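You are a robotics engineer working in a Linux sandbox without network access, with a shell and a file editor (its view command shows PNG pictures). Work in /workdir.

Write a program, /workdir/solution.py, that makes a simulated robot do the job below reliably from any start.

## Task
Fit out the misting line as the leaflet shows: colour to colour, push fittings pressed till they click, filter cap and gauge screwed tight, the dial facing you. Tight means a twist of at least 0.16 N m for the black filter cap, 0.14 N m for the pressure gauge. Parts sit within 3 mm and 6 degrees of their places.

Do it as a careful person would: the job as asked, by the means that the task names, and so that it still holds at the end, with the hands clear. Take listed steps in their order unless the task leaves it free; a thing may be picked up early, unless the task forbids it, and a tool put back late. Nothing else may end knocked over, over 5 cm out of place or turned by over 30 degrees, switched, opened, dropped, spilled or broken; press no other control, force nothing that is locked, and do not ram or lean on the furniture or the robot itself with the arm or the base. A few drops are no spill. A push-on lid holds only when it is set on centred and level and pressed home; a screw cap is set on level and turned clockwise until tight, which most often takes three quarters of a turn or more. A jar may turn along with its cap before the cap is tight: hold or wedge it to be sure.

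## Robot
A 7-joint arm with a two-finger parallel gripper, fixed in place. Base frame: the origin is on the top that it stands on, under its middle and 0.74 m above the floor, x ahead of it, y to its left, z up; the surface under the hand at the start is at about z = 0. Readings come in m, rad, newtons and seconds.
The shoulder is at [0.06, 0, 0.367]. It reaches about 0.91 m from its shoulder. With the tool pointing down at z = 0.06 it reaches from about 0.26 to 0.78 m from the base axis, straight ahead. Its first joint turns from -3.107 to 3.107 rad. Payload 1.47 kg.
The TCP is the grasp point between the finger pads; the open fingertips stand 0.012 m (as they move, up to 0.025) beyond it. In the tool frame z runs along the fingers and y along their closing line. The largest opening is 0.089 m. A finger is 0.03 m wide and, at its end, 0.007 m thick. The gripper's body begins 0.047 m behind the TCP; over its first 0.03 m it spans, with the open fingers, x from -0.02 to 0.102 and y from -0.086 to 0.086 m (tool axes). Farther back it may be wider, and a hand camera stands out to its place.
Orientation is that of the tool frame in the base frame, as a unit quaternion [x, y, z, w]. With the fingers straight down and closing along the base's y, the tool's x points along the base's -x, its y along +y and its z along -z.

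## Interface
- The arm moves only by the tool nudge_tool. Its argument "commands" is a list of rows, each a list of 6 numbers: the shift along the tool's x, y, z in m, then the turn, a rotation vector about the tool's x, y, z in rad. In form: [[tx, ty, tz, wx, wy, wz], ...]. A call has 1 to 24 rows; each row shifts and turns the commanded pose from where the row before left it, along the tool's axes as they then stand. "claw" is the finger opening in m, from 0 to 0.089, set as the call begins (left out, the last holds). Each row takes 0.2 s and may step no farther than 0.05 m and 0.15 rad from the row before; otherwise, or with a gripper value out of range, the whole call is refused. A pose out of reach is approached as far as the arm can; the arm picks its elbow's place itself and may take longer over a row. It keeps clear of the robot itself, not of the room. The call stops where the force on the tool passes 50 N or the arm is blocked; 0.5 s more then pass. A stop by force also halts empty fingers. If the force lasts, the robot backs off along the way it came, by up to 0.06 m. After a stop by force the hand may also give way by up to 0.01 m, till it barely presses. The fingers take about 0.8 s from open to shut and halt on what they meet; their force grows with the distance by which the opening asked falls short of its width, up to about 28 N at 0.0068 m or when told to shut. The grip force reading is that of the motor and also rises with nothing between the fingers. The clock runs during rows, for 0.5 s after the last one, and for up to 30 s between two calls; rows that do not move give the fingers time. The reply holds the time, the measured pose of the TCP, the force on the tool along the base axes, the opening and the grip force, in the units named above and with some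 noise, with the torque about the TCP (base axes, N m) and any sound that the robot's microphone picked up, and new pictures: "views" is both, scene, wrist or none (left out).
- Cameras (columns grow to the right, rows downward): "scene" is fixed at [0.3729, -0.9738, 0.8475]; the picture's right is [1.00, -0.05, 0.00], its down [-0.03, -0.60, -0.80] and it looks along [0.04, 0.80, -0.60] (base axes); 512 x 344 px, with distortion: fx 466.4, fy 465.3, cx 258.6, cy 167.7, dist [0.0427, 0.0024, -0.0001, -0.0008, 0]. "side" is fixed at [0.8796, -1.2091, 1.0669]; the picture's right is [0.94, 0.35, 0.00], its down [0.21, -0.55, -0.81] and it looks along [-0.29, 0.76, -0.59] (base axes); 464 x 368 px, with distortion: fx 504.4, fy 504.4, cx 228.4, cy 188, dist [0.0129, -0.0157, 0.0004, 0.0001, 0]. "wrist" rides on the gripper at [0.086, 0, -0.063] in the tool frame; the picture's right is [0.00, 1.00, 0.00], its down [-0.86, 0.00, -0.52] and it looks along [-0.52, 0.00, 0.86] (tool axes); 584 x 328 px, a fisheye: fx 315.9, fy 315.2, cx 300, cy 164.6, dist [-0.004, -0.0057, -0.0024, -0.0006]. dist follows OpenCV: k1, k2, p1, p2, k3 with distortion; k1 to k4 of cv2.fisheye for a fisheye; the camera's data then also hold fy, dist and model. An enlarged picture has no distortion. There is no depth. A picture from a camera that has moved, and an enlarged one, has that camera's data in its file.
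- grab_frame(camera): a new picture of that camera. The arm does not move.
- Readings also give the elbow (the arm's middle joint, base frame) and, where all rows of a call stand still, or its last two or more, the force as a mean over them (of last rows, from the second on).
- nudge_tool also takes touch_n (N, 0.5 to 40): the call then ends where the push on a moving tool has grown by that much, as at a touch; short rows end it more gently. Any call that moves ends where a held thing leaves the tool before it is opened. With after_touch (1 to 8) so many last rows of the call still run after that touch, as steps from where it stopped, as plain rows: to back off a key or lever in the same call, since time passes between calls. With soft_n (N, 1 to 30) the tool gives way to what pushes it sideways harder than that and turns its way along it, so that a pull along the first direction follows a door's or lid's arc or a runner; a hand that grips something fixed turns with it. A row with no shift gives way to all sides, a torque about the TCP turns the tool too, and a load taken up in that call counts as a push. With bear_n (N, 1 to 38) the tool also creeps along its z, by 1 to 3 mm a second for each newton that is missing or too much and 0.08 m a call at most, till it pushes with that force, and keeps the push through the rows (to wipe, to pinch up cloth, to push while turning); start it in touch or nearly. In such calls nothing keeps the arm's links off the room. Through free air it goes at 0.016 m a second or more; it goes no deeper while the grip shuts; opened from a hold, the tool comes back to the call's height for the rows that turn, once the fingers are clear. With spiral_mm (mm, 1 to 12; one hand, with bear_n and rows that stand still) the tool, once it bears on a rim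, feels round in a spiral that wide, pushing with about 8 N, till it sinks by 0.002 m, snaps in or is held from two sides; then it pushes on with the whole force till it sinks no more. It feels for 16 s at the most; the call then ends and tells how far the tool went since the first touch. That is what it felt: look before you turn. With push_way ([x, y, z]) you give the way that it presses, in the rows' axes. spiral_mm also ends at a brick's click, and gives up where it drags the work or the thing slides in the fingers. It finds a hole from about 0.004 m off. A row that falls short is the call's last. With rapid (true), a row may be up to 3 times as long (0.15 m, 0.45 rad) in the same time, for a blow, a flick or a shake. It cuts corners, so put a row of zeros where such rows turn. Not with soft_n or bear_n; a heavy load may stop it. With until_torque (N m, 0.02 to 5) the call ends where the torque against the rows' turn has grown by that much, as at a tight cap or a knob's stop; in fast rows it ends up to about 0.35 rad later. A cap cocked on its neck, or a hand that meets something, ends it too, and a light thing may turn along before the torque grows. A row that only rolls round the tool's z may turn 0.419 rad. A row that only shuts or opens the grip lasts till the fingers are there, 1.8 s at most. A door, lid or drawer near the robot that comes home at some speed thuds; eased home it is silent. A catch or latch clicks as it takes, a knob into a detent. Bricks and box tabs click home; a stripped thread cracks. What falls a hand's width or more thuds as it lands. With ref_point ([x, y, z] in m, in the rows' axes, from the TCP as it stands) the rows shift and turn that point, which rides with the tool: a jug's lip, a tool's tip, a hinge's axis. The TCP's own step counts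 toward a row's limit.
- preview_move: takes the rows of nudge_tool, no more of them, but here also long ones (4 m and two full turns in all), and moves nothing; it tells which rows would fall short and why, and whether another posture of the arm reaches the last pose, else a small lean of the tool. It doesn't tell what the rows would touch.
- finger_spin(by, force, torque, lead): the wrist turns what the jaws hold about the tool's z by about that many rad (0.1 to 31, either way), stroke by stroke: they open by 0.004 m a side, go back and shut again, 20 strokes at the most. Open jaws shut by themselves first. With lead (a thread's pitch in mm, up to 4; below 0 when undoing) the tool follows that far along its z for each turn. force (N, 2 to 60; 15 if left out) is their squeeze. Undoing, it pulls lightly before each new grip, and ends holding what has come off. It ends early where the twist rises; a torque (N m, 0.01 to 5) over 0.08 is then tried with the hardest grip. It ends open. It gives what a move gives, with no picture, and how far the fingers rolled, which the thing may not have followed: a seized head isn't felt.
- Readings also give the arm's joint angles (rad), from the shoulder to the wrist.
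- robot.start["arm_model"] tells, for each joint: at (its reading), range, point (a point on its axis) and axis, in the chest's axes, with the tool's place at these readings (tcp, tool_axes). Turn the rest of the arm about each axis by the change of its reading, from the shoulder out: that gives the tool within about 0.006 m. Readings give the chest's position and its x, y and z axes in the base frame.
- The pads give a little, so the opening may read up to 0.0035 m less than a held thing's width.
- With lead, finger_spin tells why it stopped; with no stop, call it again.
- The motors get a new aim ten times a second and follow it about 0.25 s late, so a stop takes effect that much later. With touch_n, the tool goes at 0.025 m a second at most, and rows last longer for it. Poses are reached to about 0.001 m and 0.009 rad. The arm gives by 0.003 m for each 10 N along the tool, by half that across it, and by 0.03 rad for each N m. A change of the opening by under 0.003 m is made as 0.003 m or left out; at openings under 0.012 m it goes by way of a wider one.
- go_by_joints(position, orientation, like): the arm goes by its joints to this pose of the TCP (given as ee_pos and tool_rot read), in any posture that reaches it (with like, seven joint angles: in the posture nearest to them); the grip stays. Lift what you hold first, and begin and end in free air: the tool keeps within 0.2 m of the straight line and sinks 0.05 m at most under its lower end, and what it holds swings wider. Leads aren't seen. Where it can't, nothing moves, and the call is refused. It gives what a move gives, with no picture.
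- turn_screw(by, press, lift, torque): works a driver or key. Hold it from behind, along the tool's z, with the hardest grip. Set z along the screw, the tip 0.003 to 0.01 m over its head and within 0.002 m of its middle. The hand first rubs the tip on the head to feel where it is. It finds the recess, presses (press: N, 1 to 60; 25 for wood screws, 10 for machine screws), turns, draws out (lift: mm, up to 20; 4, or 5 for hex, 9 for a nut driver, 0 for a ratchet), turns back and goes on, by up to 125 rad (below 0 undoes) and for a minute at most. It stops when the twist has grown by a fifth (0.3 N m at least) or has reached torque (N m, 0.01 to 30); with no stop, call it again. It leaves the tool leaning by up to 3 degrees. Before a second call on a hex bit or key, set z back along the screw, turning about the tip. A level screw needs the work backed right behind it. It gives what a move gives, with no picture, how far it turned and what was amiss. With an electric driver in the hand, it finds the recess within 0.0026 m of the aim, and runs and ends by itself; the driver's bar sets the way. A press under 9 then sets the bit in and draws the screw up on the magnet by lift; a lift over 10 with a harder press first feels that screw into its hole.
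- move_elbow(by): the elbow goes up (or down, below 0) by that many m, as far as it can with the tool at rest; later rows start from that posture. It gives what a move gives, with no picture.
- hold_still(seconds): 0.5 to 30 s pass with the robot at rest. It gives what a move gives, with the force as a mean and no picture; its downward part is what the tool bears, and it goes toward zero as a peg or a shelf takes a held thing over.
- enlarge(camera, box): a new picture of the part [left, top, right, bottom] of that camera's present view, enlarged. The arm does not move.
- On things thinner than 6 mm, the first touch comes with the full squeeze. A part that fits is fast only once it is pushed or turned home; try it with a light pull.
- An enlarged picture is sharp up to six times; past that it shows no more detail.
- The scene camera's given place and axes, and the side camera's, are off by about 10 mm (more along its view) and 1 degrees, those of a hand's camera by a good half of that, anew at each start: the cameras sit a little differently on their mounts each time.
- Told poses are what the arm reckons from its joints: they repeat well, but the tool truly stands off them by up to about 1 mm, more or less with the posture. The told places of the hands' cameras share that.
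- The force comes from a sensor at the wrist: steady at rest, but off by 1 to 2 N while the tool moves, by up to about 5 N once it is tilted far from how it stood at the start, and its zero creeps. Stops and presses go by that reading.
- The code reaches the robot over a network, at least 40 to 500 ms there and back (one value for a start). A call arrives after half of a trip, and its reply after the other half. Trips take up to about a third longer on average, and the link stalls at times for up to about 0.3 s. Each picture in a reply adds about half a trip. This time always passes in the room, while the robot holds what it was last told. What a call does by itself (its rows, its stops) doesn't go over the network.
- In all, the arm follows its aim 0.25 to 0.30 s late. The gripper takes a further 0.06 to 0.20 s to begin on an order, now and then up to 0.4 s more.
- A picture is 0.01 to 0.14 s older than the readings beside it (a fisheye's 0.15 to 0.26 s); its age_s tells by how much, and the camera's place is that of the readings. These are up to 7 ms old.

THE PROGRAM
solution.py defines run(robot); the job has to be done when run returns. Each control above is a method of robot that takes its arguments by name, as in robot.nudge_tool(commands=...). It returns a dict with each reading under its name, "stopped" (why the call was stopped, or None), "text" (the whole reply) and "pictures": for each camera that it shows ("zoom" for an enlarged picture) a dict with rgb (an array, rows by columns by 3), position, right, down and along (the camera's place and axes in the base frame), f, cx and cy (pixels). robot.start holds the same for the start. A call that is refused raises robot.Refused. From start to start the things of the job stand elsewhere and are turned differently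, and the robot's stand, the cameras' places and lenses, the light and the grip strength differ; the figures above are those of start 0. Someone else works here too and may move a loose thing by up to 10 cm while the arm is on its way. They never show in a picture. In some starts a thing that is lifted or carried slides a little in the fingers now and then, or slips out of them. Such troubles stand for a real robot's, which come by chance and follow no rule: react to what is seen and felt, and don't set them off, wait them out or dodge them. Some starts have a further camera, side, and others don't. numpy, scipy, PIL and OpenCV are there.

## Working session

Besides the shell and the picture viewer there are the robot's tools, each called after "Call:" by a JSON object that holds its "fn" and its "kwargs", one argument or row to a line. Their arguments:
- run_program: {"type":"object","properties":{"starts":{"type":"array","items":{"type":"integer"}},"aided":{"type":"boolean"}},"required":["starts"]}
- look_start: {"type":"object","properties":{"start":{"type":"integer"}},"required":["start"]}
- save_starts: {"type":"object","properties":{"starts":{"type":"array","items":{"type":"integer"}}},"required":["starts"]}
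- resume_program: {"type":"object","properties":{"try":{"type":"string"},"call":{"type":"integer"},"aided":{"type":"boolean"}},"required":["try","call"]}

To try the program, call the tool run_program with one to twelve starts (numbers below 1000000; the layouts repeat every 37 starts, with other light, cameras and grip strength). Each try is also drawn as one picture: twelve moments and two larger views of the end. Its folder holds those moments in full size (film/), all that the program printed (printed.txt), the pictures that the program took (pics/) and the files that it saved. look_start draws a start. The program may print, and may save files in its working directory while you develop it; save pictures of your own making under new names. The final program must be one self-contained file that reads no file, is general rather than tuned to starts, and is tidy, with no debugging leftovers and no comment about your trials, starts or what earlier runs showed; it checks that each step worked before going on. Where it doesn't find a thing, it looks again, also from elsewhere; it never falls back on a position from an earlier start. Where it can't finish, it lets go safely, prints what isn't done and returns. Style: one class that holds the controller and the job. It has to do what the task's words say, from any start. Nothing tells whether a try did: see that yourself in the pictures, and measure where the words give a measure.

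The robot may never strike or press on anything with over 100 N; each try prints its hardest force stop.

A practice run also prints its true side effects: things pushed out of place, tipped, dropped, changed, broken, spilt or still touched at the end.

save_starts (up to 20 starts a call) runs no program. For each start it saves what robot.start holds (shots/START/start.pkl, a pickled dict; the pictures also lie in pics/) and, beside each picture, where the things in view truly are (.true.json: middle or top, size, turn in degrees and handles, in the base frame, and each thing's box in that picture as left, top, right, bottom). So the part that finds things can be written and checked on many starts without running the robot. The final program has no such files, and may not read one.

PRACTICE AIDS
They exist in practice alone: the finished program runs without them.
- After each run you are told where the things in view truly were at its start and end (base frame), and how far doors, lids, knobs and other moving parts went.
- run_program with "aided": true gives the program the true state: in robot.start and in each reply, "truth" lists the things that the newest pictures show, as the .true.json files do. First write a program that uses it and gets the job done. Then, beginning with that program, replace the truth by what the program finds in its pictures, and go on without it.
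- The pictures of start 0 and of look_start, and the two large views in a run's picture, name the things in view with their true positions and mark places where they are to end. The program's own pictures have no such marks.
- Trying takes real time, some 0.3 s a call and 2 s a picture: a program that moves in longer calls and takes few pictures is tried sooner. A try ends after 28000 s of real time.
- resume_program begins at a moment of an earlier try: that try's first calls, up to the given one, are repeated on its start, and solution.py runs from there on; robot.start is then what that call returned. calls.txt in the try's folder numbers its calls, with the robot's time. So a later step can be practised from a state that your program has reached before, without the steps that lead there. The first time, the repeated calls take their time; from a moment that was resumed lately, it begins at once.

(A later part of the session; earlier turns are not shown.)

View /workdir/v/a.png

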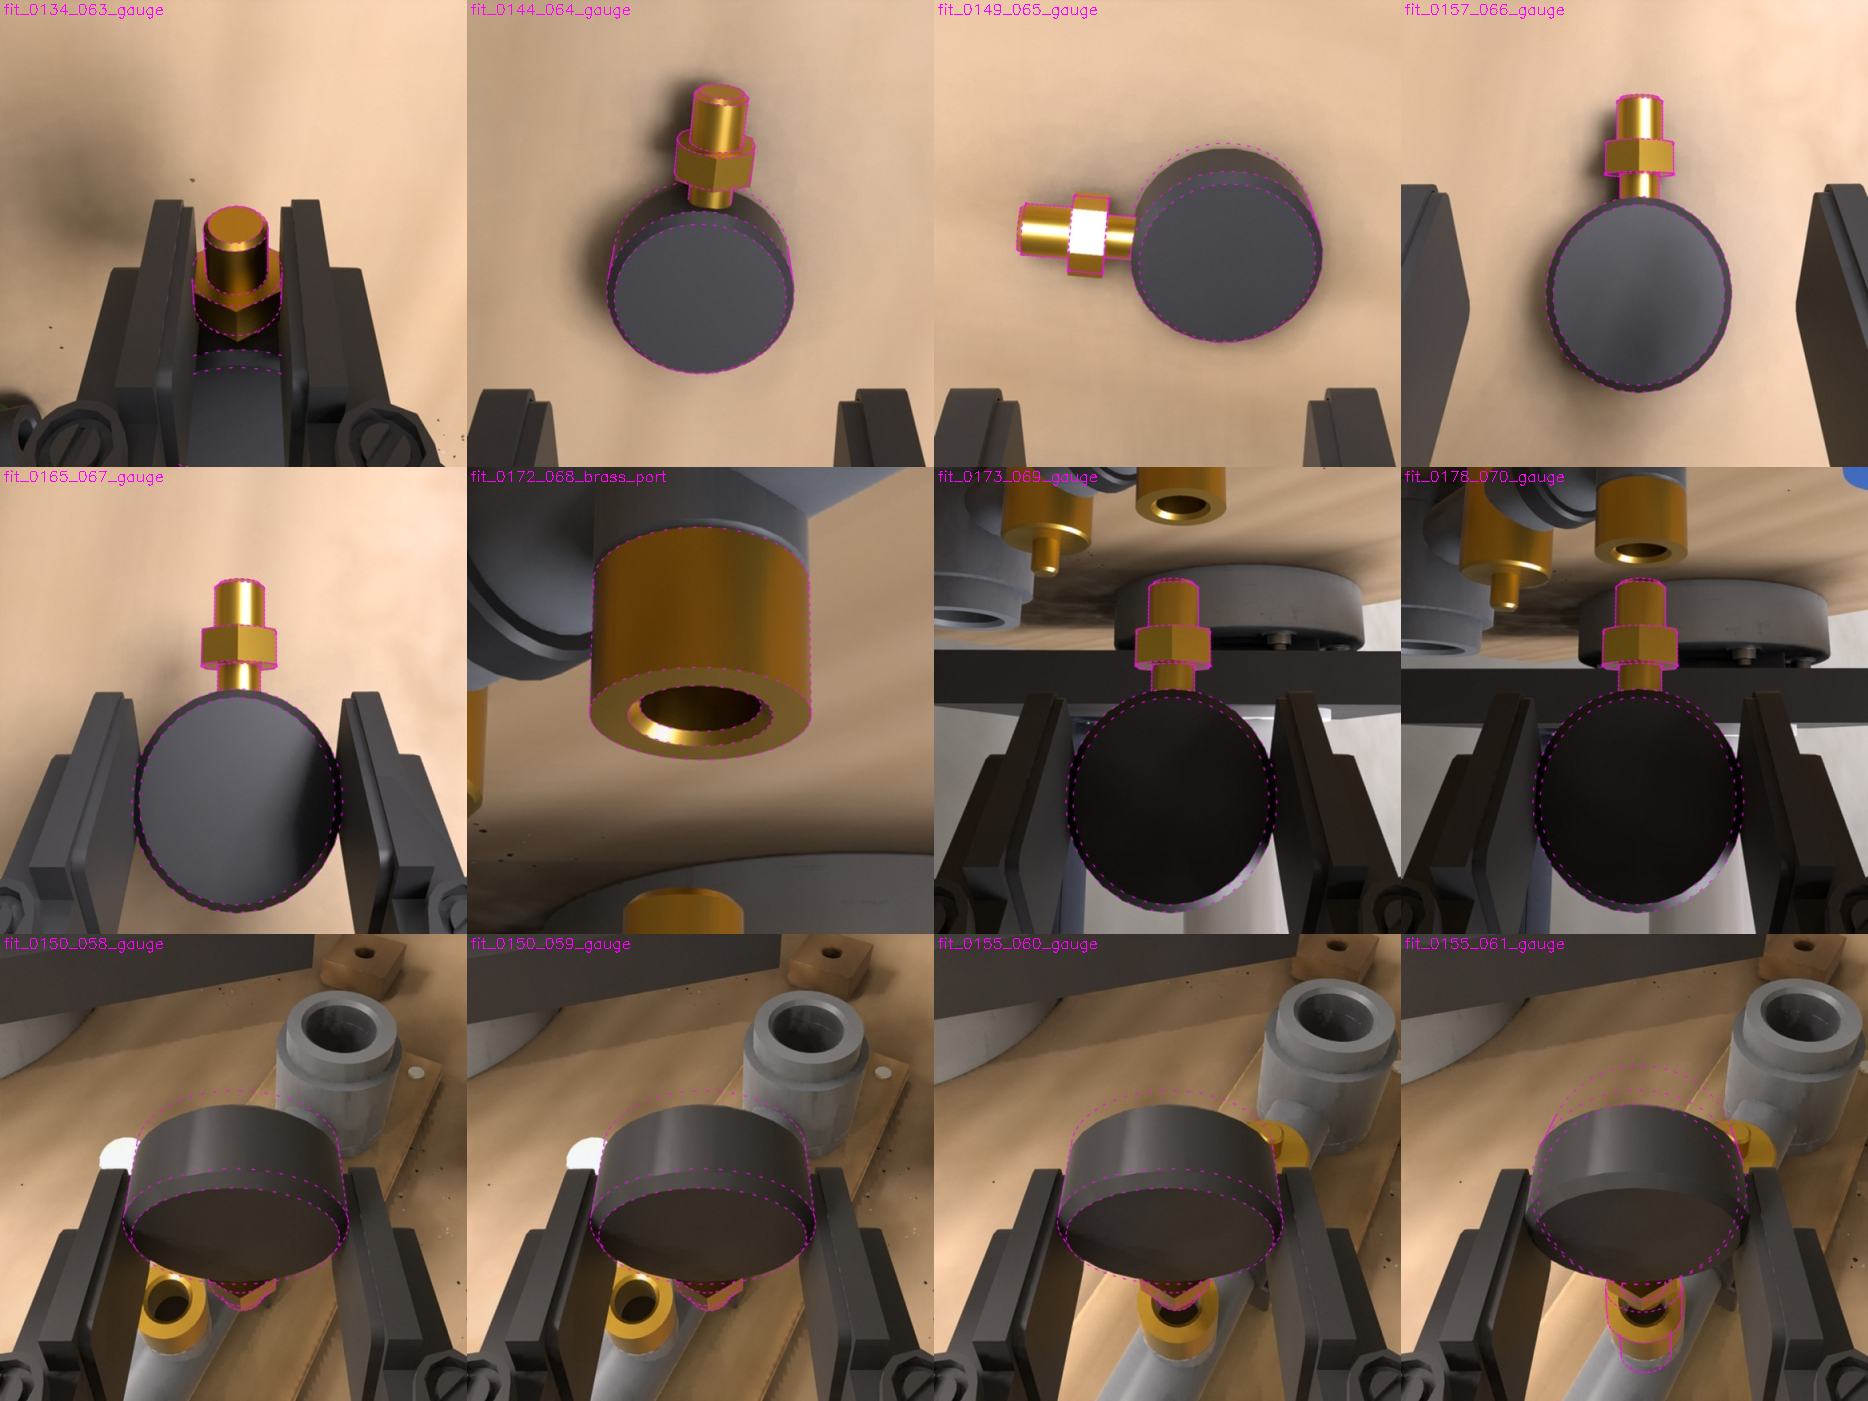

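```bash
cd /workdir && wc -l src/*.py && cat src/a_head.py src/b_solids.py src/c_models.py
```

```text
  103 src/a_head.py
  147 src/b_solids.py
  141 src/c_models.py
  345 src/d_vision.py
  151 src/e_robot.py
  127 src/f_grasps.py
  466 src/g_fitter.py
 1480 total
"""Fit out the misting line in the order of the leaflet.

Every thing is modelled as a few turned or box-shaped solids. The models serve to
measure poses in enlarged wrist pictures and to keep the arm clear of the bench.
Poses are 4 x 4 matrices in the base frame, lengths are metres unless marked mm.
"""
import itertools
from functools import lru_cache
from types import SimpleNamespace

import cv2
import numpy as np
from scipy.spatial.transform import Rotation

MM = 0.001
EAST, NORTH, UP = np.eye(3)


# ---------------------------------------------------------------- poses

def unit(v):
    return v / np.maximum(np.linalg.norm(v, axis=-1, keepdims=True), 1e-12)


def pose(rot=np.eye(3), pos=(0, 0, 0)):
    out = np.eye(4)
    out[:3, :3], out[:3, 3] = rot, pos
    return out


def shift(*pos):
    return pose(pos=np.ravel(pos))


def turn(rotvec):
    return pose(Rotation.from_rotvec(rotvec).as_matrix())


def screw(step):
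    """The pose of three shifts and a rotation vector."""
    return shift(step[:3]) @ turn(step[3:])


def inverse(frame):
    return pose(frame[:3, :3].T, -frame[:3, 3] @ frame[:3, :3])


def carry(frame, points):
    return np.asarray(points) @ frame[:3, :3].T + frame[:3, 3]


def carry_each(frames, points):
    return points @ frames[:, :3, :3].transpose(0, 2, 1) + frames[:, None, :3, 3]


def level_pose(x, y, angle):
    return shift(x, y, 0) @ turn(angle * UP)


def about(point, rotvec):
    """The motion that turns space about a point."""
    return shift(point) @ turn(rotvec) @ shift(-np.asarray(point))


def twist(frame):
    """The inverse of screw."""
    return np.r_[frame[:3, 3], Rotation.from_matrix(frame[:3, :3]).as_rotvec()]


def aimed(z, x_hint, pos=(0, 0, 0)):
    """A pose with the given z axis and its x axis as near to x_hint as can be."""
    z = unit(np.asarray(z, float))
    x = x_hint - z * (z @ x_hint)
    x = unit(x if np.linalg.norm(x) > 1e-6 else np.cross(z, np.roll(x_hint, 1)))
    return pose(np.c_[x, np.cross(z, x), z], pos)


def heading(angle):
    return np.array([np.cos(angle), np.sin(angle), 0])


def bearing(v):
    return np.arctan2(v[1], v[0])


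def angle_between(a, b):
    return np.arccos(np.clip(a @ b, -1, 1))


def wrap(angle):
    return (angle + np.pi) % (2 * np.pi) - np.pi


def ramp(value, low, high):
    return np.clip((value - low) / (high - low), 0, 1)


def spaced(low, high, step):
    """The middles of equal pieces of an interval, none longer than step."""
    count = max(1, int(np.ceil(abs(high - low) / step)))
    return low + (high - low) * (np.arange(count) + 0.5) / count


# ---------------------------------------------------------------- solids

CELL = 0.2 * MM


def lathe(profile, frame=np.eye(4), step=2.0):
    """A turned solid. Rows: height and radius in mm, paint of the band that follows."""
    section = np.array([row[:2] for row in profile], float) * MM
    low, high, radius = section[:, 0].min(), section[:, 0].max(), section[:, 1].max()
    corner = np.array([low, -radius]) - 6 * MM
    size = np.ceil((np.array([high, radius]) + 6 * MM - corner) / CELL).astype(int)
    inside = np.zeros(size, np.uint8)
    for side in (1, -1):
        polygon = ((section * [1, side] - corner) / CELL)[:, ::-1]
        cv2.fillPoly(inside, [np.round(polygon * 16).astype(np.int32)], 1, shift=4)
    field = cv2.distanceTransform(1 - inside, cv2.DIST_L2, 5) - cv2.distanceTransform(inside, cv2.DIST_L2, 5)

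    def circle(height, r, pitch):
        angles = spaced(0, 2 * np.pi, min(0.5, pitch * MM / max(r, 1e-4)))
        out = np.c_[np.cos(angles), np.sin(angles), 0 * angles]
        return out * r + height * UP, out

    edges, skin = [], []
    for i, (height, r) in enumerate(section):
        if r > 0:
            points, out = circle(height, r, step)
            edges.append(np.c_[points, np.cross(UP, out)])
        if i + 1 < len(section):
            run = section[i + 1] - section[i]
            along = unit(run)
            for t in spaced(0, 1, 1.3 * step * MM / np.linalg.norm(run)):
                points, out = circle(*(section[i] + t * run), 1.3 * step)
                paint = np.full(len(points), PAINTS.index(profile[i][2]))
                skin.append(np.c_[points, out * along[0] - UP * along[1], paint])
    return bounded(SimpleNamespace(frame=frame, section=section, corner=corner, field=field * CELL, step=step * MM,
                                   middle=(low + high) / 2 * UP, half=np.array([radius, radius, (high - low) / 2]),
                                   edges=np.vstack(edges), skin=np.vstack(skin)))


def block(low, high, paint="any", frame=np.eye(4), step=10.0):
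    """A box between two corners given in mm."""
    low, high = np.minimum(low, high) * MM, np.maximum(low, high) * MM
    edges, skin = [], []
    for axis in range(3):
        others = [(axis + 1) % 3, (axis + 2) % 3]
        for a, b in itertools.product(*[(low[k], high[k]) for k in others]):
            edges += [np.r_[np.roll([t, a, b], axis), np.eye(3)[axis]] for t in spaced(low[axis], high[axis], step * MM)]
        grid = list(itertools.product(*[spaced(low[k], high[k], step * MM) for k in others]))
        for level, sign in ((low[axis], -1), (high[axis], 1)):
            skin += [np.r_[np.roll([level, a, b], axis), sign * np.eye(3)[axis], PAINTS.index(paint)] for a, b in grid]
    return bounded(SimpleNamespace(frame=frame, section=None, middle=(low + high) / 2, half=(high - low) / 2,
                                   edges=np.array(edges), skin=np.array(skin)))


def placed(shape, frame):
    """A shape, which is a list of solids, moved to a pose."""
    return [bounded(SimpleNamespace(**{**vars(solid), "frame": frame @ solid.frame})) for solid in shape]


def bounded(solid):
    """The solid with the corners of its bounding box in the frame that it is placed in."""
    middle, extent = carry(solid.frame, solid.middle), abs(solid.frame[:3, :3]) @ solid.half
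    solid.bounds = np.array([middle - extent, middle + extent])
    return solid


def distance(shape, points, reach=0.1):
    """Signed distance of points from a shape, exact enough up to reach."""
    flat = points.reshape(-1, 3)
    nearest, columns = np.full(len(flat), reach), flat.T.copy()
    bounds = np.reshape([solid.bounds for solid in shape], (-1, 2, 3)) + [[-reach], [reach]]
    for index in np.flatnonzero(((bounds[:, 0] < columns.max(1)) & (bounds[:, 1] > columns.min(1))).all(1)):
        solid, (low, high) = shape[index], bounds[index]
        near = np.flatnonzero((columns[2] < high[2]) & (columns[0] > low[0]) & (columns[0] < high[0])
                              & (columns[1] > low[1]) & (columns[1] < high[1]) & (columns[2] > low[2]))
        if not len(near):
            continue
        local = (flat[near] - solid.frame[:3, 3]) @ solid.frame[:3, :3]
        over = abs(local - solid.middle) - solid.half
        if solid.section is None:
            gap = np.linalg.norm(np.maximum(over, 0), axis=1) + np.minimum(over.max(1), 0)
        else:
            radial = np.hypot(local[:, 0], local[:, 1])
            cell = np.round((np.c_[local[:, 2], radial] - solid.corner) / CELL).astype(int)
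            cell = np.clip(cell, 0, np.array(solid.field.shape) - 1)
            hull = np.hypot(np.maximum(radial - solid.half[0], 0), np.maximum(over[:, 2], 0))
            gap = solid.field[cell[:, 0], cell[:, 1]]
            gap = np.where(hull > 0, np.maximum(gap, hull), gap)
        nearest[near] = np.minimum(nearest[near], gap)
    return nearest.reshape(points.shape[:-1])


# A line of sight is probed finely where it leaves a thing, and again where it passes the hand.
SIGHT_STEPS = np.cumsum(np.minimum(0.7 * 1.15 ** np.arange(36), 9)) * MM
HAND_STEPS = np.arange(50, 135, 7) * MM


def in_sight(points, eye, screens):
    """Which points can be seen from eye past the screening solids."""
    if not len(points):
        return np.zeros(0, bool)
    rays = eye - points
    length = np.linalg.norm(rays, axis=1)[:, None]
    steps = np.minimum(SIGHT_STEPS, length - 0.03) / length
    if length.min() > SIGHT_STEPS[-1]:
        steps = np.c_[steps, 1 - HAND_STEPS / length]
    return distance(screens, points[:, None] + rays[:, None] * steps[..., None], MM).min(1) > -0.35 * MM


def outline(shape, eye, screens=()):
    """Points and tangents of the shape's edges and limbs that can be seen from eye."""
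    rows = []
    for solid in shape:
        found = [solid.edges]
        if solid.section is not None:
            local = carry(inverse(solid.frame), eye)
            for (z0, r0), (z1, r1) in zip(solid.section, solid.section[1:]):
                if z1 - z0 < 1.5 * MM:
                    continue
                cosine = (r0 + (r1 - r0) / (z1 - z0) * (local[2] - z0)) / max(np.hypot(*local[:2]), 1e-9)
                for side in (1, -1) if abs(cosine) < 1 else ():
                    out = heading(bearing(local) + side * np.arccos(cosine))
                    first, last = out * r0 + z0 * UP, out * r1 + z1 * UP
                    t = spaced(0, 1, 0.7 * solid.step / (z1 - z0))[:, None]
                    found.append(np.c_[first + t * (last - first), np.tile(unit(last - first), (len(t), 1))])
        found = np.vstack(found)
        rows.append(np.c_[carry(solid.frame, found[:, :3]), found[:, 3:] @ solid.frame[:3, :3].T])
    rows = np.vstack(rows)
    rows = rows[in_sight(rows[:, :3], eye, list(shape) + list(screens))]
    return rows[:, :3], rows[:, 3:]


def surface(shape, eye, screens=(), most=400):
    """Points, paints and apparent areas of the shape's faces that can be seen from eye."""
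    rows = np.vstack([np.c_[carry(s.frame, s.skin[:, :3]), s.skin[:, 3:6] @ s.frame[:3, :3].T, s.skin[:, 6]]
                      for s in shape])
    facing = (unit(eye - rows[:, :3]) * rows[:, 3:6]).sum(1)
    keep = np.flatnonzero((facing > 0.15) & (rows[:, 6] != PAINTS.index("any")))
    keep = keep[np.unique(np.linspace(0, len(keep) - 1, most).astype(int))] if len(keep) else keep
    keep = keep[in_sight(rows[keep, :3], eye, list(shape) + list(screens))]
    return rows[keep, :3], rows[keep, 6].astype(int), facing[keep]


def hull_points(shape):
    return np.vstack([carry(s.frame, np.vstack([s.skin[:, :3], s.edges[:, :3]])) for s in shape])


# ---------------------------------------------------------------- the things

PAINTS = ("any", "blue", "yellow", "green", "red", "orange", "brass", "black", "grey", "white")
COLOURS, RISER_LENGTHS = ("blue", "yellow", "green"), (74, 94, 114)
ALONG_X = turn(np.pi / 2 * NORTH)


def riser(c, length):
    top = length - 11
    return [lathe([(0, 0, c), (0, 5, c), (1, 6, c), (13, 6, c), (13, 9, c), (18, 9, c), (19, 8, c), (19, 7, c),
                   (top - 5, 7, c), (top - 4, 8.5, c), (top - 1, 8.5, c), (top, 7.5, c), (top, 5, c),
                   (length - 1, 5, c), (length, 4, c), (length, 0, c)])]


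def valve(c):
    k = "black"
    return [lathe([(10, 0, k), (10, 5.3, k), (1.2, 5.3, k), (0, 6.5, k), (0, 10.5, k), (11.5, 10.5, c), (11.5, 11, c),
                   (13.5, 13, c), (26, 13, c), (28, 11, c), (28, 4, k), (36, 4, k), (37, 3, k), (37, 0, k)])]


def nozzle(c):
    w = "white"
    return [lathe([(10, 0, "any"), (10, 4.3, "any"), (1.2, 4.3, c), (0, 5.5, c), (0, 9, c), (16, 9, c), (21, 3, c),
                   (21, 1.5, "any"), (26, 1.5, w), (26, 2, w), (29, 7.5, w), (31, 7.5, w), (31, 0, w)], step=1.5)]


def port(paint, top):
    return [lathe([(top - 15, 0, "any"), (top - 15, 11.5, paint), (top, 11.5, paint), (top, 7.5, paint),
                   (top - 1.2, 6.3, "any"), (top - 13, 6.3, "any"), (top - 13, 0, "any")], step=1.5)]


SHAPES = {
    "screen": [lathe([(0, 0, "orange"), (0, 14, "orange"), (1, 15, "orange"), (9, 15, "orange"), (9, 14.2, "grey"),
                      (57, 14.2, "orange"), (57, 15, "orange"), (65, 15, "orange"), (66, 14, "orange"),
                      (66, 0, "orange")], step=2.5)],
    "cap": [lathe([(27, 0, "black"), (27, 24, "black"), (0, 24, "black"), (0, 28, "black"), (31, 28, "black"),
                   (32, 27, "black"), (32, 0, "black")], step=3)],
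    "gauge": [lathe([(0, 0, "brass"), (0, 5, "brass"), (1, 6, "brass"), (12, 6, "brass"), (12, 8.8, "brass"),
                     (20, 8.8, "brass"), (20, 5, "brass"), (27, 5, "brass"), (27, 0, "brass")], step=1.5),
              lathe([(-10, 0, "white"), (-10, 19, "any"), (-10, 22, "black"), (7.5, 22, "black"), (10, 20, "black"),
                     (10, 0, "black")], shift(0, 0, 48 * MM) @ ALONG_X, 2.5)],
    "knob": [lathe([(12, 0, "any"), (12, 4.8, "any"), (1.2, 4.8, "red"), (0, 6, "red"), (0, 11, "red"),
                    (13.5, 11, "red"), (13.5, 18.2, "red"), (23, 18.2, "red"), (25, 16, "red"), (25, 0, "red")])],
    "bung": [lathe([(0, 0, "white"), (0, 5, "white"), (1, 6, "white"), (12, 6, "white"), (12, 10, "white"),
                    (13, 11, "white"), (25, 11, "white"), (26, 10, "white"), (26, 0, "white")], step=1.5)],
}
for colour, length in zip(COLOURS, RISER_LENGTHS):
    SHAPES.update({colour + " riser": riser(colour, length), colour + " valve": valve(colour),
                   colour + " nozzle": nozzle(colour)})

# The line's frame: origin on the bench under the blue port, x towards the bung, y towards the leaflet.
BOWL_X, TAP_X, GAUGE_X, BUNG_X, PORT_PITCH, PORT_TOP = -195, -130, -65, 160, 55, 66
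PORTS = {"bowl": BOWL_X, "tap": TAP_X, "brass port": GAUGE_X, "blue port": 0, "yellow port": PORT_PITCH,
         "green port": 2 * PORT_PITCH, "grey port": BUNG_X}
SHAPES.update({paint + " port": port(paint, PORT_TOP) for paint in COLOURS + ("brass", "grey")})
SHAPES["tap"] = [lathe([(17, 0, "any"), (17, 15, "brass"), (57, 15, "brass"), (58, 14, "brass"), (58, 4.5, "brass"),
                        (68, 4.5, "brass"), (69, 3.5, "brass"), (69, 0, "brass")], step=1.5)]
SHAPES["bowl"] = [lathe([(12, 0, "any"), (12, 28, "grey"), (63, 28, "grey"), (63, 23.5, "grey"), (75, 23.5, "grey"),
                         (75, 17.5, "grey"), (73, 15.5, "any"), (22, 15.5, "any"), (22, 0, "any")])]


def rod(x0, x1, radius, paint):
    return lathe([(x0, 0, paint), (x0, radius, paint), (x1, radius, paint), (x1, 0, paint)],
                 shift(0, 0, 32 * MM) @ ALONG_X, 5)


PIPE = [rod(-172, 176, 13.5, "grey"), rod(176, 190, 16, "black"), rod(-257, -222, 9, "brass")]
CLAMPS = [solid for x in (-97, 27.5, 135) for solid in (rod(x - 5, x + 5, 16, "black"),
                                                      block((x - 5, -19, 12), (x + 5, 19, 34), "black"))]
BOARD = block((-250, -42, 0), (195, 42, 12), step=20)
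LINE = PIPE + CLAMPS + [BOARD]

# The leaflet's frame: origin at the middle of its foot, y towards its back.
SHEET = turn(-0.47 * EAST)
LEAFLET = [block((-212, -2, 0), (212, 40, 299), frame=SHEET, step=20), block((-212, 40, 0), (212, 195, 70), step=50)]
HOLDER, HOLDER_FLOOR = [block((-70, -28, 0), (150, 28, 22))], 9 * MM
# Kept clear, in the line's frame: the bung's stand past the bowl and the wall behind the leaflet.
SURROUNDS = [block((-357, -57, 0), (-303, -3, 21)), block((-1500, 470, 0), (1500, 600, 1500), step=500)]


def part(x, seat, rim, base, paint, bands, short=0):
    """A part's place on the line, in mm: its foot when home and when it meets its base.

    bands are where it is pinched (low, high, radius, cost); the fingers may let go of it short of home.
    """
    return SimpleNamespace(seat=shift(x * MM, 0, seat * MM), travel=(rim - seat) * MM, base=base, paint=paint,
                           bands=bands, short=short * MM)


PARTS = {
    "screen": part(BOWL_X, 22, 75, "bowl", "orange", [(57, 65, 15, 0)]),
    "cap": part(BOWL_X, 63, 88, "bowl", "black", [(8, 31, 28.5, 0)]),
    "gauge": part(GAUGE_X, 54, PORT_TOP, "brass port", "black", [(48, 48, 22, 0), (12, 20, 8.8, 1)]),
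    "knob": part(TAP_X, 58, 69, "tap", "red", [(13.5, 23, 18.5, 0)]),
    "bung": part(BUNG_X, 54, PORT_TOP, "grey port", "white", [(13, 25, 11.3, 0)]),
}
LINES = [(c, i * PORT_PITCH, n, PORT_TOP - 13 + n) for i, (c, n) in enumerate(zip(COLOURS, RISER_LENGTHS))]
PARTS.update({c + " riser": part(x, top - n, PORT_TOP, c + " port", c, [(n - 40, n - 17, 7, 0)])
              for c, x, n, top in LINES})
PARTS.update({c + " valve": part(x, top - 11, top, c + " riser", c, [(13.5, 26, 13, 0)], 3) for c, x, n, top in LINES})
PARTS.update({c + " nozzle": part(x, top + 17, top + 26, c + " valve", c, [(0, 16, 9, 0)], 4) for c, x, n, top in LINES})


def middle_of(name):
    return SHAPES[name][-1].bounds.mean(0)


def length_of(name):
    return SHAPES[name][-1].bounds[1, 2]


def centre_of(name, frame):
    return carry(frame, length_of(name) / 2 * UP)


def top_of(name, frame):
    return carry(frame, length_of(name) * UP)


def slack_of(name):
    """How far a resting part may be off its guessed pose: shifts and turns in the base frame."""
    return [3 * MM, 3 * MM, 3 * MM, 0.1, 0.1, 0.2] if name == "gauge" else [3 * MM, 3 * MM, 0.3 * MM, 0.01, 0.01, 0.2]


def lowest(name, frame):
    return carry(frame, hull_points(SHAPES[name]))[:, 2].min()


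@lru_cache(None)
def rest_poses(name, floor):
    """The ways in which a part can rest on a floor, with its middle over the origin."""
    turns = [aimed(heading(angle), UP) for angle in spaced(0, 2 * np.pi, 0.011 / length_of(name))]
    if name == "gauge":
        turns += [rot @ turn(np.pi * UP) for rot in turns]
    else:
        turns += [np.eye(4)] + ([] if name == "screen" else [turn(np.pi * EAST)])
    frames = [rot @ shift(-middle_of(name)) for rot in turns]
    frames = [shift(0, 0, floor - lowest(name, frame)) @ frame for frame in frames]
    return frames + ([shift(0, 0, HOLDER_FLOOR)] if "riser" in name else [])
```

```bash
cd /workdir && cat src/d_vision.py
```

```text
# ---------------------------------------------------------------- pictures

WOOD = np.array([1.0, 0.82, 0.65])


def told_frame(picture):
    rot = Rotation.from_matrix(np.c_[picture["right"], picture["down"], picture["along"]]).as_matrix()
    return pose(rot, picture["position"])


def make_view(picture, correction=np.eye(4), balance=1):
    """A picture with its corrected camera pose; balance is the gain that makes the bench look like WOOD."""
    told = told_frame(picture)
    return SimpleNamespace(told=told, frame=told @ correction, rgb=np.asarray(picture["rgb"], np.float32),
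                           focal=np.array([picture["f"], picture.get("fy", picture["f"])]),
                           centre=np.array([picture["cx"], picture["cy"]]), balance=balance, cache={},
                           fisheye=picture["dist"] if picture.get("model") == "fisheye" else None)


def project(view, points):
    local = (points - view.frame[:3, 3]) @ view.frame[:3, :3]
    if view.fisheye is None:
        flat = local[..., :2] / np.maximum(local[..., 2:], 1e-3)
    else:
        angle = np.arctan2(np.hypot(local[..., :1], local[..., 1:2]), local[..., 2:])
        flat = unit(local[..., :2]) * angle * np.polyval([*view.fisheye[::-1], 1], angle ** 2)
    return flat * view.focal + view.centre


def on_level(view, pixels, height):
    """Where the rays through pixels meet a level plane."""
    flat = (np.asarray(pixels, float) - view.centre) / view.focal
    if view.fisheye is not None:
        angle = bent = np.linalg.norm(flat, axis=-1, keepdims=True)
        for _ in range(5):
            angle = bent / np.polyval([*view.fisheye[::-1], 1], angle ** 2)
        flat = unit(flat) * np.tan(angle)
    rays = np.concatenate([flat, np.ones_like(flat[..., :1])], -1) @ view.frame[:3, :3].T
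    return view.frame[:3, 3] + rays * (height - view.frame[2, 3]) / np.minimum(rays[..., 2:], -1e-3)


def framed(view, pixels, border=3):
    return ((pixels >= border) & (pixels < np.array(view.rgb.shape[1::-1]) - border)).all(-1)


def pixels_per_metre(view, point):
    return view.focal[0] / np.linalg.norm(point - view.frame[:3, 3])


def sample(image, pixels):
    pixels = pixels.astype(np.float32)
    return cv2.remap(image, pixels[..., 0], pixels[..., 1], cv2.INTER_LINEAR, borderMode=cv2.BORDER_REPLICATE)


def blurred(view, sigma):
    sigma = 2 ** (round(2 * np.log2(max(sigma, 1))) / 2)
    if sigma not in view.cache:
        view.cache[sigma] = cv2.GaussianBlur(view.rgb, (0, 0), sigma)
    return view.cache[sigma]


def white_balance(images):
    """Gains from the bench, the commonest warm colour in the pictures."""
    rgb = np.vstack([image[::4, ::4].reshape(-1, 3) for image in images])
    warm = rgb[(rgb[:, 0] > 60) & (rgb[:, 0] < 235) & (rgb[:, 0] > 1.2 * rgb[:, 2])]
    if len(warm) < 0.1 * len(rgb):
        warm = rgb[rgb[:, 0] > 30]
    gain = WOOD / np.median(warm / warm[:, :1], axis=0)
    return (gain / gain.mean()).astype(np.float32)


def paint_maps(view):
    """For each of PAINTS, how well each pixel agrees with it, from 0 to 1."""
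    if "paints" not in view.cache:
        raw = blurred(view, 1)
        kept = ramp(raw.max(2, keepdims=True), 255, 240)
        hue, sat, value = cv2.split(cv2.cvtColor(raw * (1 + kept * (view.balance - 1)), cv2.COLOR_RGB2HSV))
        sat = sat * value / (value + 6)
        bench = value[(abs(hue - 30) < 15) & (sat > 0.15) & (sat < 0.55)]
        light = value / (np.median(bench) if bench.size > 0.03 * value.size else 140)

        def hues(low, high, soft):
            return ramp(abs((hue - (low + high) / 2 + 180) % 360 - 180), (high - low) / 2 + soft, (high - low) / 2)

        warm = hues(10, 50, 25)
        plain = warm * ramp(sat, 0.26, 0.13) + (1 - warm) * ramp(sat, 0.42, 0.28)
        maps = dict(
            any=np.ones_like(hue),
            blue=hues(200, 232, 12) * ramp(sat, 0.25, 0.42),
            yellow=hues(42, 66, 6) * np.maximum(ramp(sat, 0.35, 0.52), ramp(hue, 45, 52) * ramp(sat, 0.22, 0.35)),
            green=hues(105, 155, 20) * ramp(sat, 0.15, 0.3),
            red=hues(-15, 7, 6) * ramp(sat, 0.25, 0.42),
            orange=hues(14, 25, 5) * ramp(sat, 0.42, 0.58),
            brass=hues(33, 58, 6) * ramp(sat, 0.45, 0.62),
            black=np.maximum(plain * ramp(light, 0.85, 0.6), ramp(light, 0.25, 0.15)),
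            grey=np.maximum(plain, 0.6 * ramp(sat, 0.35, 0.25)) * ramp(light, 0.15, 0.3),
            white=plain * ramp(light, 0.5, 0.9))
        view.cache["paints"] = np.stack([maps[paint] for paint in PAINTS]).astype(np.float32)
    return view.cache["paints"]


def edge_normals(view, points, tangents):
    pixels = project(view, points)
    along = unit(project(view, points + 1e-5 * tangents) - pixels)
    return pixels, along[:, ::-1] * [1, -1]


def match_edges(view, points, tangents, reach):
    """For model edge points, the nearby picture edge: its pixel, the edge normal and a weight."""
    pixels, normals = edge_normals(view, points, tangents)
    pitch = max(0.5, reach * pixels_per_metre(view, points.mean(0)) / 10)
    offsets = np.arange(-17, 18) * pitch
    line = pixels[:, None] + normals[:, None] * offsets[:, None]
    image, sideways = blurred(view, 0.8 * pitch), 2 * max(pitch, 1) * (normals[:, ::-1] * [1, -1])[:, None]
    profile = sum(sample(image, line + k * sideways) for k in (-1, 0, 1)) / 3
    slope = np.linalg.norm(profile[:, 2:] - profile[:, :-2], axis=2) / min(pitch, 1)
    peak = (slope[:, 1:-1] > slope[:, :-2]) & (slope[:, 1:-1] >= slope[:, 2:])
    strength = slope[:, 1:-1] ** 2 / (slope[:, 1:-1] ** 2 + 12 ** 2)
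    merit = peak * strength * slope[:, 1:-1] ** 0.3 * np.exp(-0.5 * (offsets[2:-2] / (7 * pitch)) ** 2)
    rows, best = np.arange(len(points)), merit.argmax(1)
    before, at, after = (slope[rows, best + k] for k in range(3))
    offset = offsets[best + 2] + pitch * np.clip(0.5 * (before - after) / np.minimum(before - 2 * at + after, -1e-6), -1, 1)
    weight = (peak * strength)[rows, best] * framed(view, pixels)
    return pixels + normals * offset[:, None], normals, weight


def misses(view, points, matches):
    """How far model points lie off their matched edges, in metres at the thing."""
    pixels, normals, _ = matches
    return ((project(view, points) - pixels) * normals).sum(1) / pixels_per_metre(view, points.mean(0))


def robust_solve(residuals, weights, spread, offset, scale):
    """Parameters that minimise robust residuals under a Gaussian prior centred on -offset."""
    x, free = np.zeros(len(spread)), np.flatnonzero(spread)
    base = residuals(x)
    jacobian = np.stack([(residuals(1e-6 * np.eye(len(x))[k]) - base) / 1e-6 for k in free], 1)
    prior = 1 / np.asarray(spread)[free] ** 2
    for _ in range(6):
        w = weights / (1 + ((base + jacobian @ x[free]) / scale) ** 2) ** 2 / (0.5 * MM) ** 2
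        x[free] = -np.linalg.solve(jacobian.T @ (jacobian * w[:, None]) + np.diag(prior),
                                   jacobian.T @ (w * base) + prior * offset[free])
    return x


def refine(shape, frame, sights, spread, axes=None, reaches=(2.2, 1.6, 1.2, 0.9, 0.6, 0.4, 0.3)):
    """Fit a shape's pose to the edges in sights, which are pairs of a view and what screens it.

    spread is the expected error of the first guess: three shifts and three turns in the pose axes.
    Returns the pose and the share of the outline that the pictures support.
    """
    axes = shift(frame[:3, 3]) if axes is None else axes
    to_axes, total, support = inverse(axes), np.zeros(6), 0.0
    for reach in np.array(reaches) * MM:
        solids, terms = placed(shape, frame), []
        for view, screens in sights:
            points, tangents = outline(solids, view.frame[:3, 3], screens)
            keep = framed(view, project(view, points))
            if keep.sum() >= 8:
                terms.append((view, points[keep], match_edges(view, points[keep], tangents[keep], reach)))
        if not terms:
            return frame, 0.0

        def residuals(x):
            motion = axes @ screw(x) @ to_axes
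            return np.concatenate([misses(view, carry(motion, points), found) for view, points, found in terms])

        weights = np.concatenate([found[2] for _, _, found in terms])
        step = robust_solve(residuals, weights, np.array(spread, float), total, reach)
        frame, total = axes @ screw(step) @ to_axes @ frame, total + step
        support = np.mean(np.minimum(2 * weights, 1) * (abs(residuals(step)) < max(0.35 * MM, reach / 2)))
    return frame, support


def edge_maps(view, sigma):
    """For each of eight directions, how clearly each pixel lies on an edge that faces that way, from 0 to 1."""
    sigma = 2 ** (round(2 * np.log2(max(sigma, 1))) / 2)
    if ("edges", sigma) not in view.cache:
        dx, dy = (cv2.Sobel(blurred(view, sigma), -1, 1 - k, k, scale=0.3 * sigma) for k in (0, 1))
        even, odd = (dx * dx - dy * dy).sum(2), (2 * dx * dy).sum(2)
        maps = np.array([np.maximum(even * np.cos(a) + odd * np.sin(a), 0) for a in np.arange(8) * np.pi / 4], np.float32)
        view.cache["edges", sigma] = maps / (np.hypot(even, odd) + 25 ** 2)
    return view.cache["edges", sigma]


def probes_of(solids, view, screens):
    """What a picture should show of solids: pixels, map numbers and signed weights, for paints and for edges."""
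    eye = view.frame[:3, 3]
    points, paints, areas = surface(solids, eye, screens, 260)
    rim, tangents = outline(solids, eye, screens)
    if min(len(points), len(rim)) < 8:
        return None
    weights = areas / np.sqrt(np.bincount(paints, areas)[paints])
    rim, tangents = rim[::1 + len(rim) // 120], tangents[::1 + len(rim) // 120]
    across = 1.6 * MM * unit(np.cross(tangents, rim - eye))
    halo = np.vstack([rim + across, rim - across])
    depth = np.linspace(-1, 1, 41)[:, None] * 2 * max(np.linalg.norm(s.half) for s in solids)
    halo = halo[distance(solids, halo[:, None] + unit(halo - eye)[:, None] * depth, 2 * MM).min(1) > 0.8 * MM]
    inner, outer = project(view, points), project(view, halo)
    beside = paints[np.linalg.norm(outer[:, None] - inner, axis=2).argmin(1)] if len(halo) else paints[:0]
    pixels, normals = edge_normals(view, rim, tangents)
    return SimpleNamespace(
        paints=(np.vstack([inner, outer]), np.r_[paints, beside],
                np.r_[weights / weights.sum(), np.full(len(halo), -0.6 / max(len(halo), 1))]),
        edges=(pixels, np.round(bearing(normals.T) * 8 / np.pi).astype(int) % 8, np.full(len(rim), 1 / len(rim))))


def probe_scores(view, maps, probes, slides=np.zeros((1, 2))):
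    """How well the maps agree with the probes when these are slid by each of slides."""
    pixels, numbers, weights = probes
    at = np.round(pixels + slides[:, None]).astype(int)
    seen = framed(view, at, 0)
    at = at * seen[..., None]
    return (maps[numbers, at[..., 1], at[..., 0]] * seen) @ weights


def slide_search(shape, frame, view, screens, radius):
    """Slide a guessed pose across the picture, by up to radius, to where paints and edges agree best."""
    probes = probes_of(placed(shape, frame), view, screens)
    if probes is None:
        return -1.0, np.zeros(2)
    scale, best, coarse = pixels_per_metre(view, frame[:3, 3]), np.zeros(2), max(radius / 14, MM)
    for span, pitch in ((radius, coarse), (coarse, 0.3 * MM)):
        steps = np.arange(-(span // pitch), span // pitch + 1) * pitch * scale
        slides = best + np.stack(np.meshgrid(steps, steps), -1).reshape(-1, 2)
        scores = (0.4 * probe_scores(view, paint_maps(view), probes.paints, slides)
                  + 0.6 * probe_scores(view, edge_maps(view, max(pitch, 0.8 * MM) / 2 * scale), probes.edges, slides))
        best = slides[np.argmax(scores - 1e-5 * np.linalg.norm(slides - best, axis=1))]
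    return scores.max(), best


def best_fit(shape, guesses, view, screens, radius, spread, axes=None):
    """The best of guessed poses once slid across the picture and refined, with its merit from 0 to 1.

    Without axes the shape rests on something and slides level; with them it slides across the line of sight.
    """
    middle, tries = shape[-1].bounds.mean(0), []
    for guess in guesses:
        score, slide = slide_search(shape, guess, view, screens, radius)
        point = carry(guess, middle)
        if axes is None:
            move = on_level(view, project(view, point) + slide, point[2]) - point
        else:
            move = view.frame[:3, :2] @ (slide / view.focal) * ((point - view.frame[:3, 3]) @ view.frame[:3, 2])
        tries.append((score, shift(move) @ guess))
    tries.sort(key=lambda entry: -entry[0])
    best = SimpleNamespace(merit=0.0, frame=guesses[0])
    for score, guess in tries[:4]:
        if score > max(0.1, tries[0][0] - 0.15):
            pivot = pose(np.eye(3) if axes is None else axes[:3, :3], carry(guess, middle))
            frame, support = refine(shape, guess, [(view, screens)], spread, pivot)
            probes = probes_of(placed(shape, frame), view, screens)
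            paint = max(0, probe_scores(view, paint_maps(view), probes.paints)[0]) if probes else 0
            merit = np.sqrt(support * (0.2 + 0.8 * paint))
            if merit > best.merit:
                best = SimpleNamespace(merit=merit, frame=frame, paint=paint, support=support)
    return best


def covered(view, solids):
    """The mask of the pixels that the solids cover."""
    mask = np.zeros(view.rgb.shape[:2], np.uint8)
    for solid in solids:
        points = carry(solid.frame, solid.edges[:, :3])
        points = points[(points - view.frame[:3, 3]) @ view.frame[:3, 2] > 0.01]
        if len(points) > 2:
            cv2.fillConvexPoly(mask, cv2.convexHull(project(view, points).round().astype(np.int32)), 1)
    return cv2.dilate(mask, np.ones((3, 3), np.uint8)) > 0


def spots(view, paint, size, ignored):
    """Pixels at the middle of patches of a paint, about size across, outside the ignored pixels; best first."""
    shown = paint_maps(view)[PAINTS.index(paint)] * ~ignored
    sigma = 0.3 * size * view.focal[0] / view.frame[2, 3]
    blob = cv2.GaussianBlur(shown, (0, 0), sigma) - cv2.GaussianBlur(shown, (0, 0), 2.5 * sigma)
    window = np.ones((int(3 * sigma) | 1,) * 2, np.uint8)
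    rows, columns = np.nonzero((blob == cv2.dilate(blob, window)) & (blob > 0.1))
    pixels = np.c_[columns, rows][np.argsort(-blob[rows, columns])]
    return pixels[np.linalg.norm(on_level(view, pixels, 0)[:, :2], axis=1) < 1]


def agreement(views, frames, points, paints, weights):
    """For each of frames, how well weighted points in that frame show their paints in the views."""
    world = carry_each(frames, points)
    shown, seen = 0, 0
    for view in views:
        at = project(view, world).round().astype(int)
        inside = framed(view, at, 0)
        at = at * inside[..., None]
        inside &= ~view.hidden[at[..., 1], at[..., 0]]
        shown, seen = shown + paint_maps(view)[paints, at[..., 1], at[..., 0]] * inside, seen + inside
    return (shown / np.maximum(seen, 1)) @ weights


def find_line(views):
    """The line's rough pose, from a blue and a green spot with the rest of the line about them, or None."""
    frames = []
    for view in views:
        blue, green = (on_level(view, spots(view, c, 0.02, view.hidden)[:12], PORT_TOP * MM) for c in ("blue", "green"))
        frames += [level_pose(*b[:2], bearing(g - b) + swing) for b in blue for g in green
                   if abs(np.linalg.norm(g - b) - 2 * PORT_PITCH * MM) < 0.012 for swing in (-0.03, 0, 0.03)]
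    if not frames:
        return None
    marks = [(x + dx, dy, z, paint) for x, z, paint in (
        (0, PORT_TOP, "blue"), (PORT_PITCH, PORT_TOP, "yellow"), (2 * PORT_PITCH, PORT_TOP, "green"),
        (BUNG_X, PORT_TOP, "grey"), (GAUGE_X, PORT_TOP, "brass"), (TAP_X, 58, "brass"), (BOWL_X + 15, 70, "grey"),
        (-32, 45, "grey"), (82, 45, "grey")) for dx, dy in ((8, 0), (-8, 0), (0, 8), (0, -8))]
    points, paints = np.array([m[:3] for m in marks]) * MM, np.array([PAINTS.index(m[3]) for m in marks])
    scores = np.max([agreement([view], np.array(frames), points, paints, np.full(len(marks), 1 / len(marks)))
                     for view in views], axis=0)
    return frames[scores.argmax()] if scores.max() > 0.45 else None


def find_leaflet(views, line):
    """The pose of the leaflet behind the line, from its white margin."""
    across, up = spaced(-0.2, 0.2, 0.02), spaced(0.01, 0.14, 0.02)
    points = np.vstack([[(x, 0, inset) for x in across] + [(s * (0.21 - inset), 0, z) for z in up for s in (1, -1)]
                        for inset in (0.006, -0.006)])
    weights = np.repeat([1, -1], len(points) // 2) / len(points) * 2
    points, best = carry(SHEET, points), line @ shift(0, 0.25, 0)
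    for pitch, count in ((0.008, 22), (0.002, 5)):
        steps = np.arange(-count, count + 1) * pitch
        frames = np.array([best @ level_pose(x, y, 5 * angle) for x in steps for y in steps
                           for angle in steps[count - 4:count + 5]])
        scores = agreement(views, frames, points, PAINTS.index("white"), weights)
        best = frames[scores.argmax()]
    return best


def camera_correction(sightings, line):
    """The camera's true pose in its told frame, and the line's pose, from pixels of known points of the line."""
    def residuals(x):
        errors = []
        for view, point, pixel in sightings:
            view.frame, point = view.told @ screw(x[:6]), carry(line @ screw(x[6:]), point)
            errors.append((project(view, point) - pixel) / pixels_per_metre(view, point))
        return np.concatenate(errors)

    x, spread = np.zeros(12), np.array([6 * MM] * 3 + [0.02] * 3 + [0.02, 0.02, MM, 0, 0, 0.1])
    for scale in (8 * MM, 2 * MM, 0.6 * MM):
        x = x + robust_solve(lambda step: residuals(x + step), np.ones(2 * len(sightings)), spread, x, scale)
    return screw(x[:6]), line @ screw(x[6:]), np.median(abs(residuals(x)))
```

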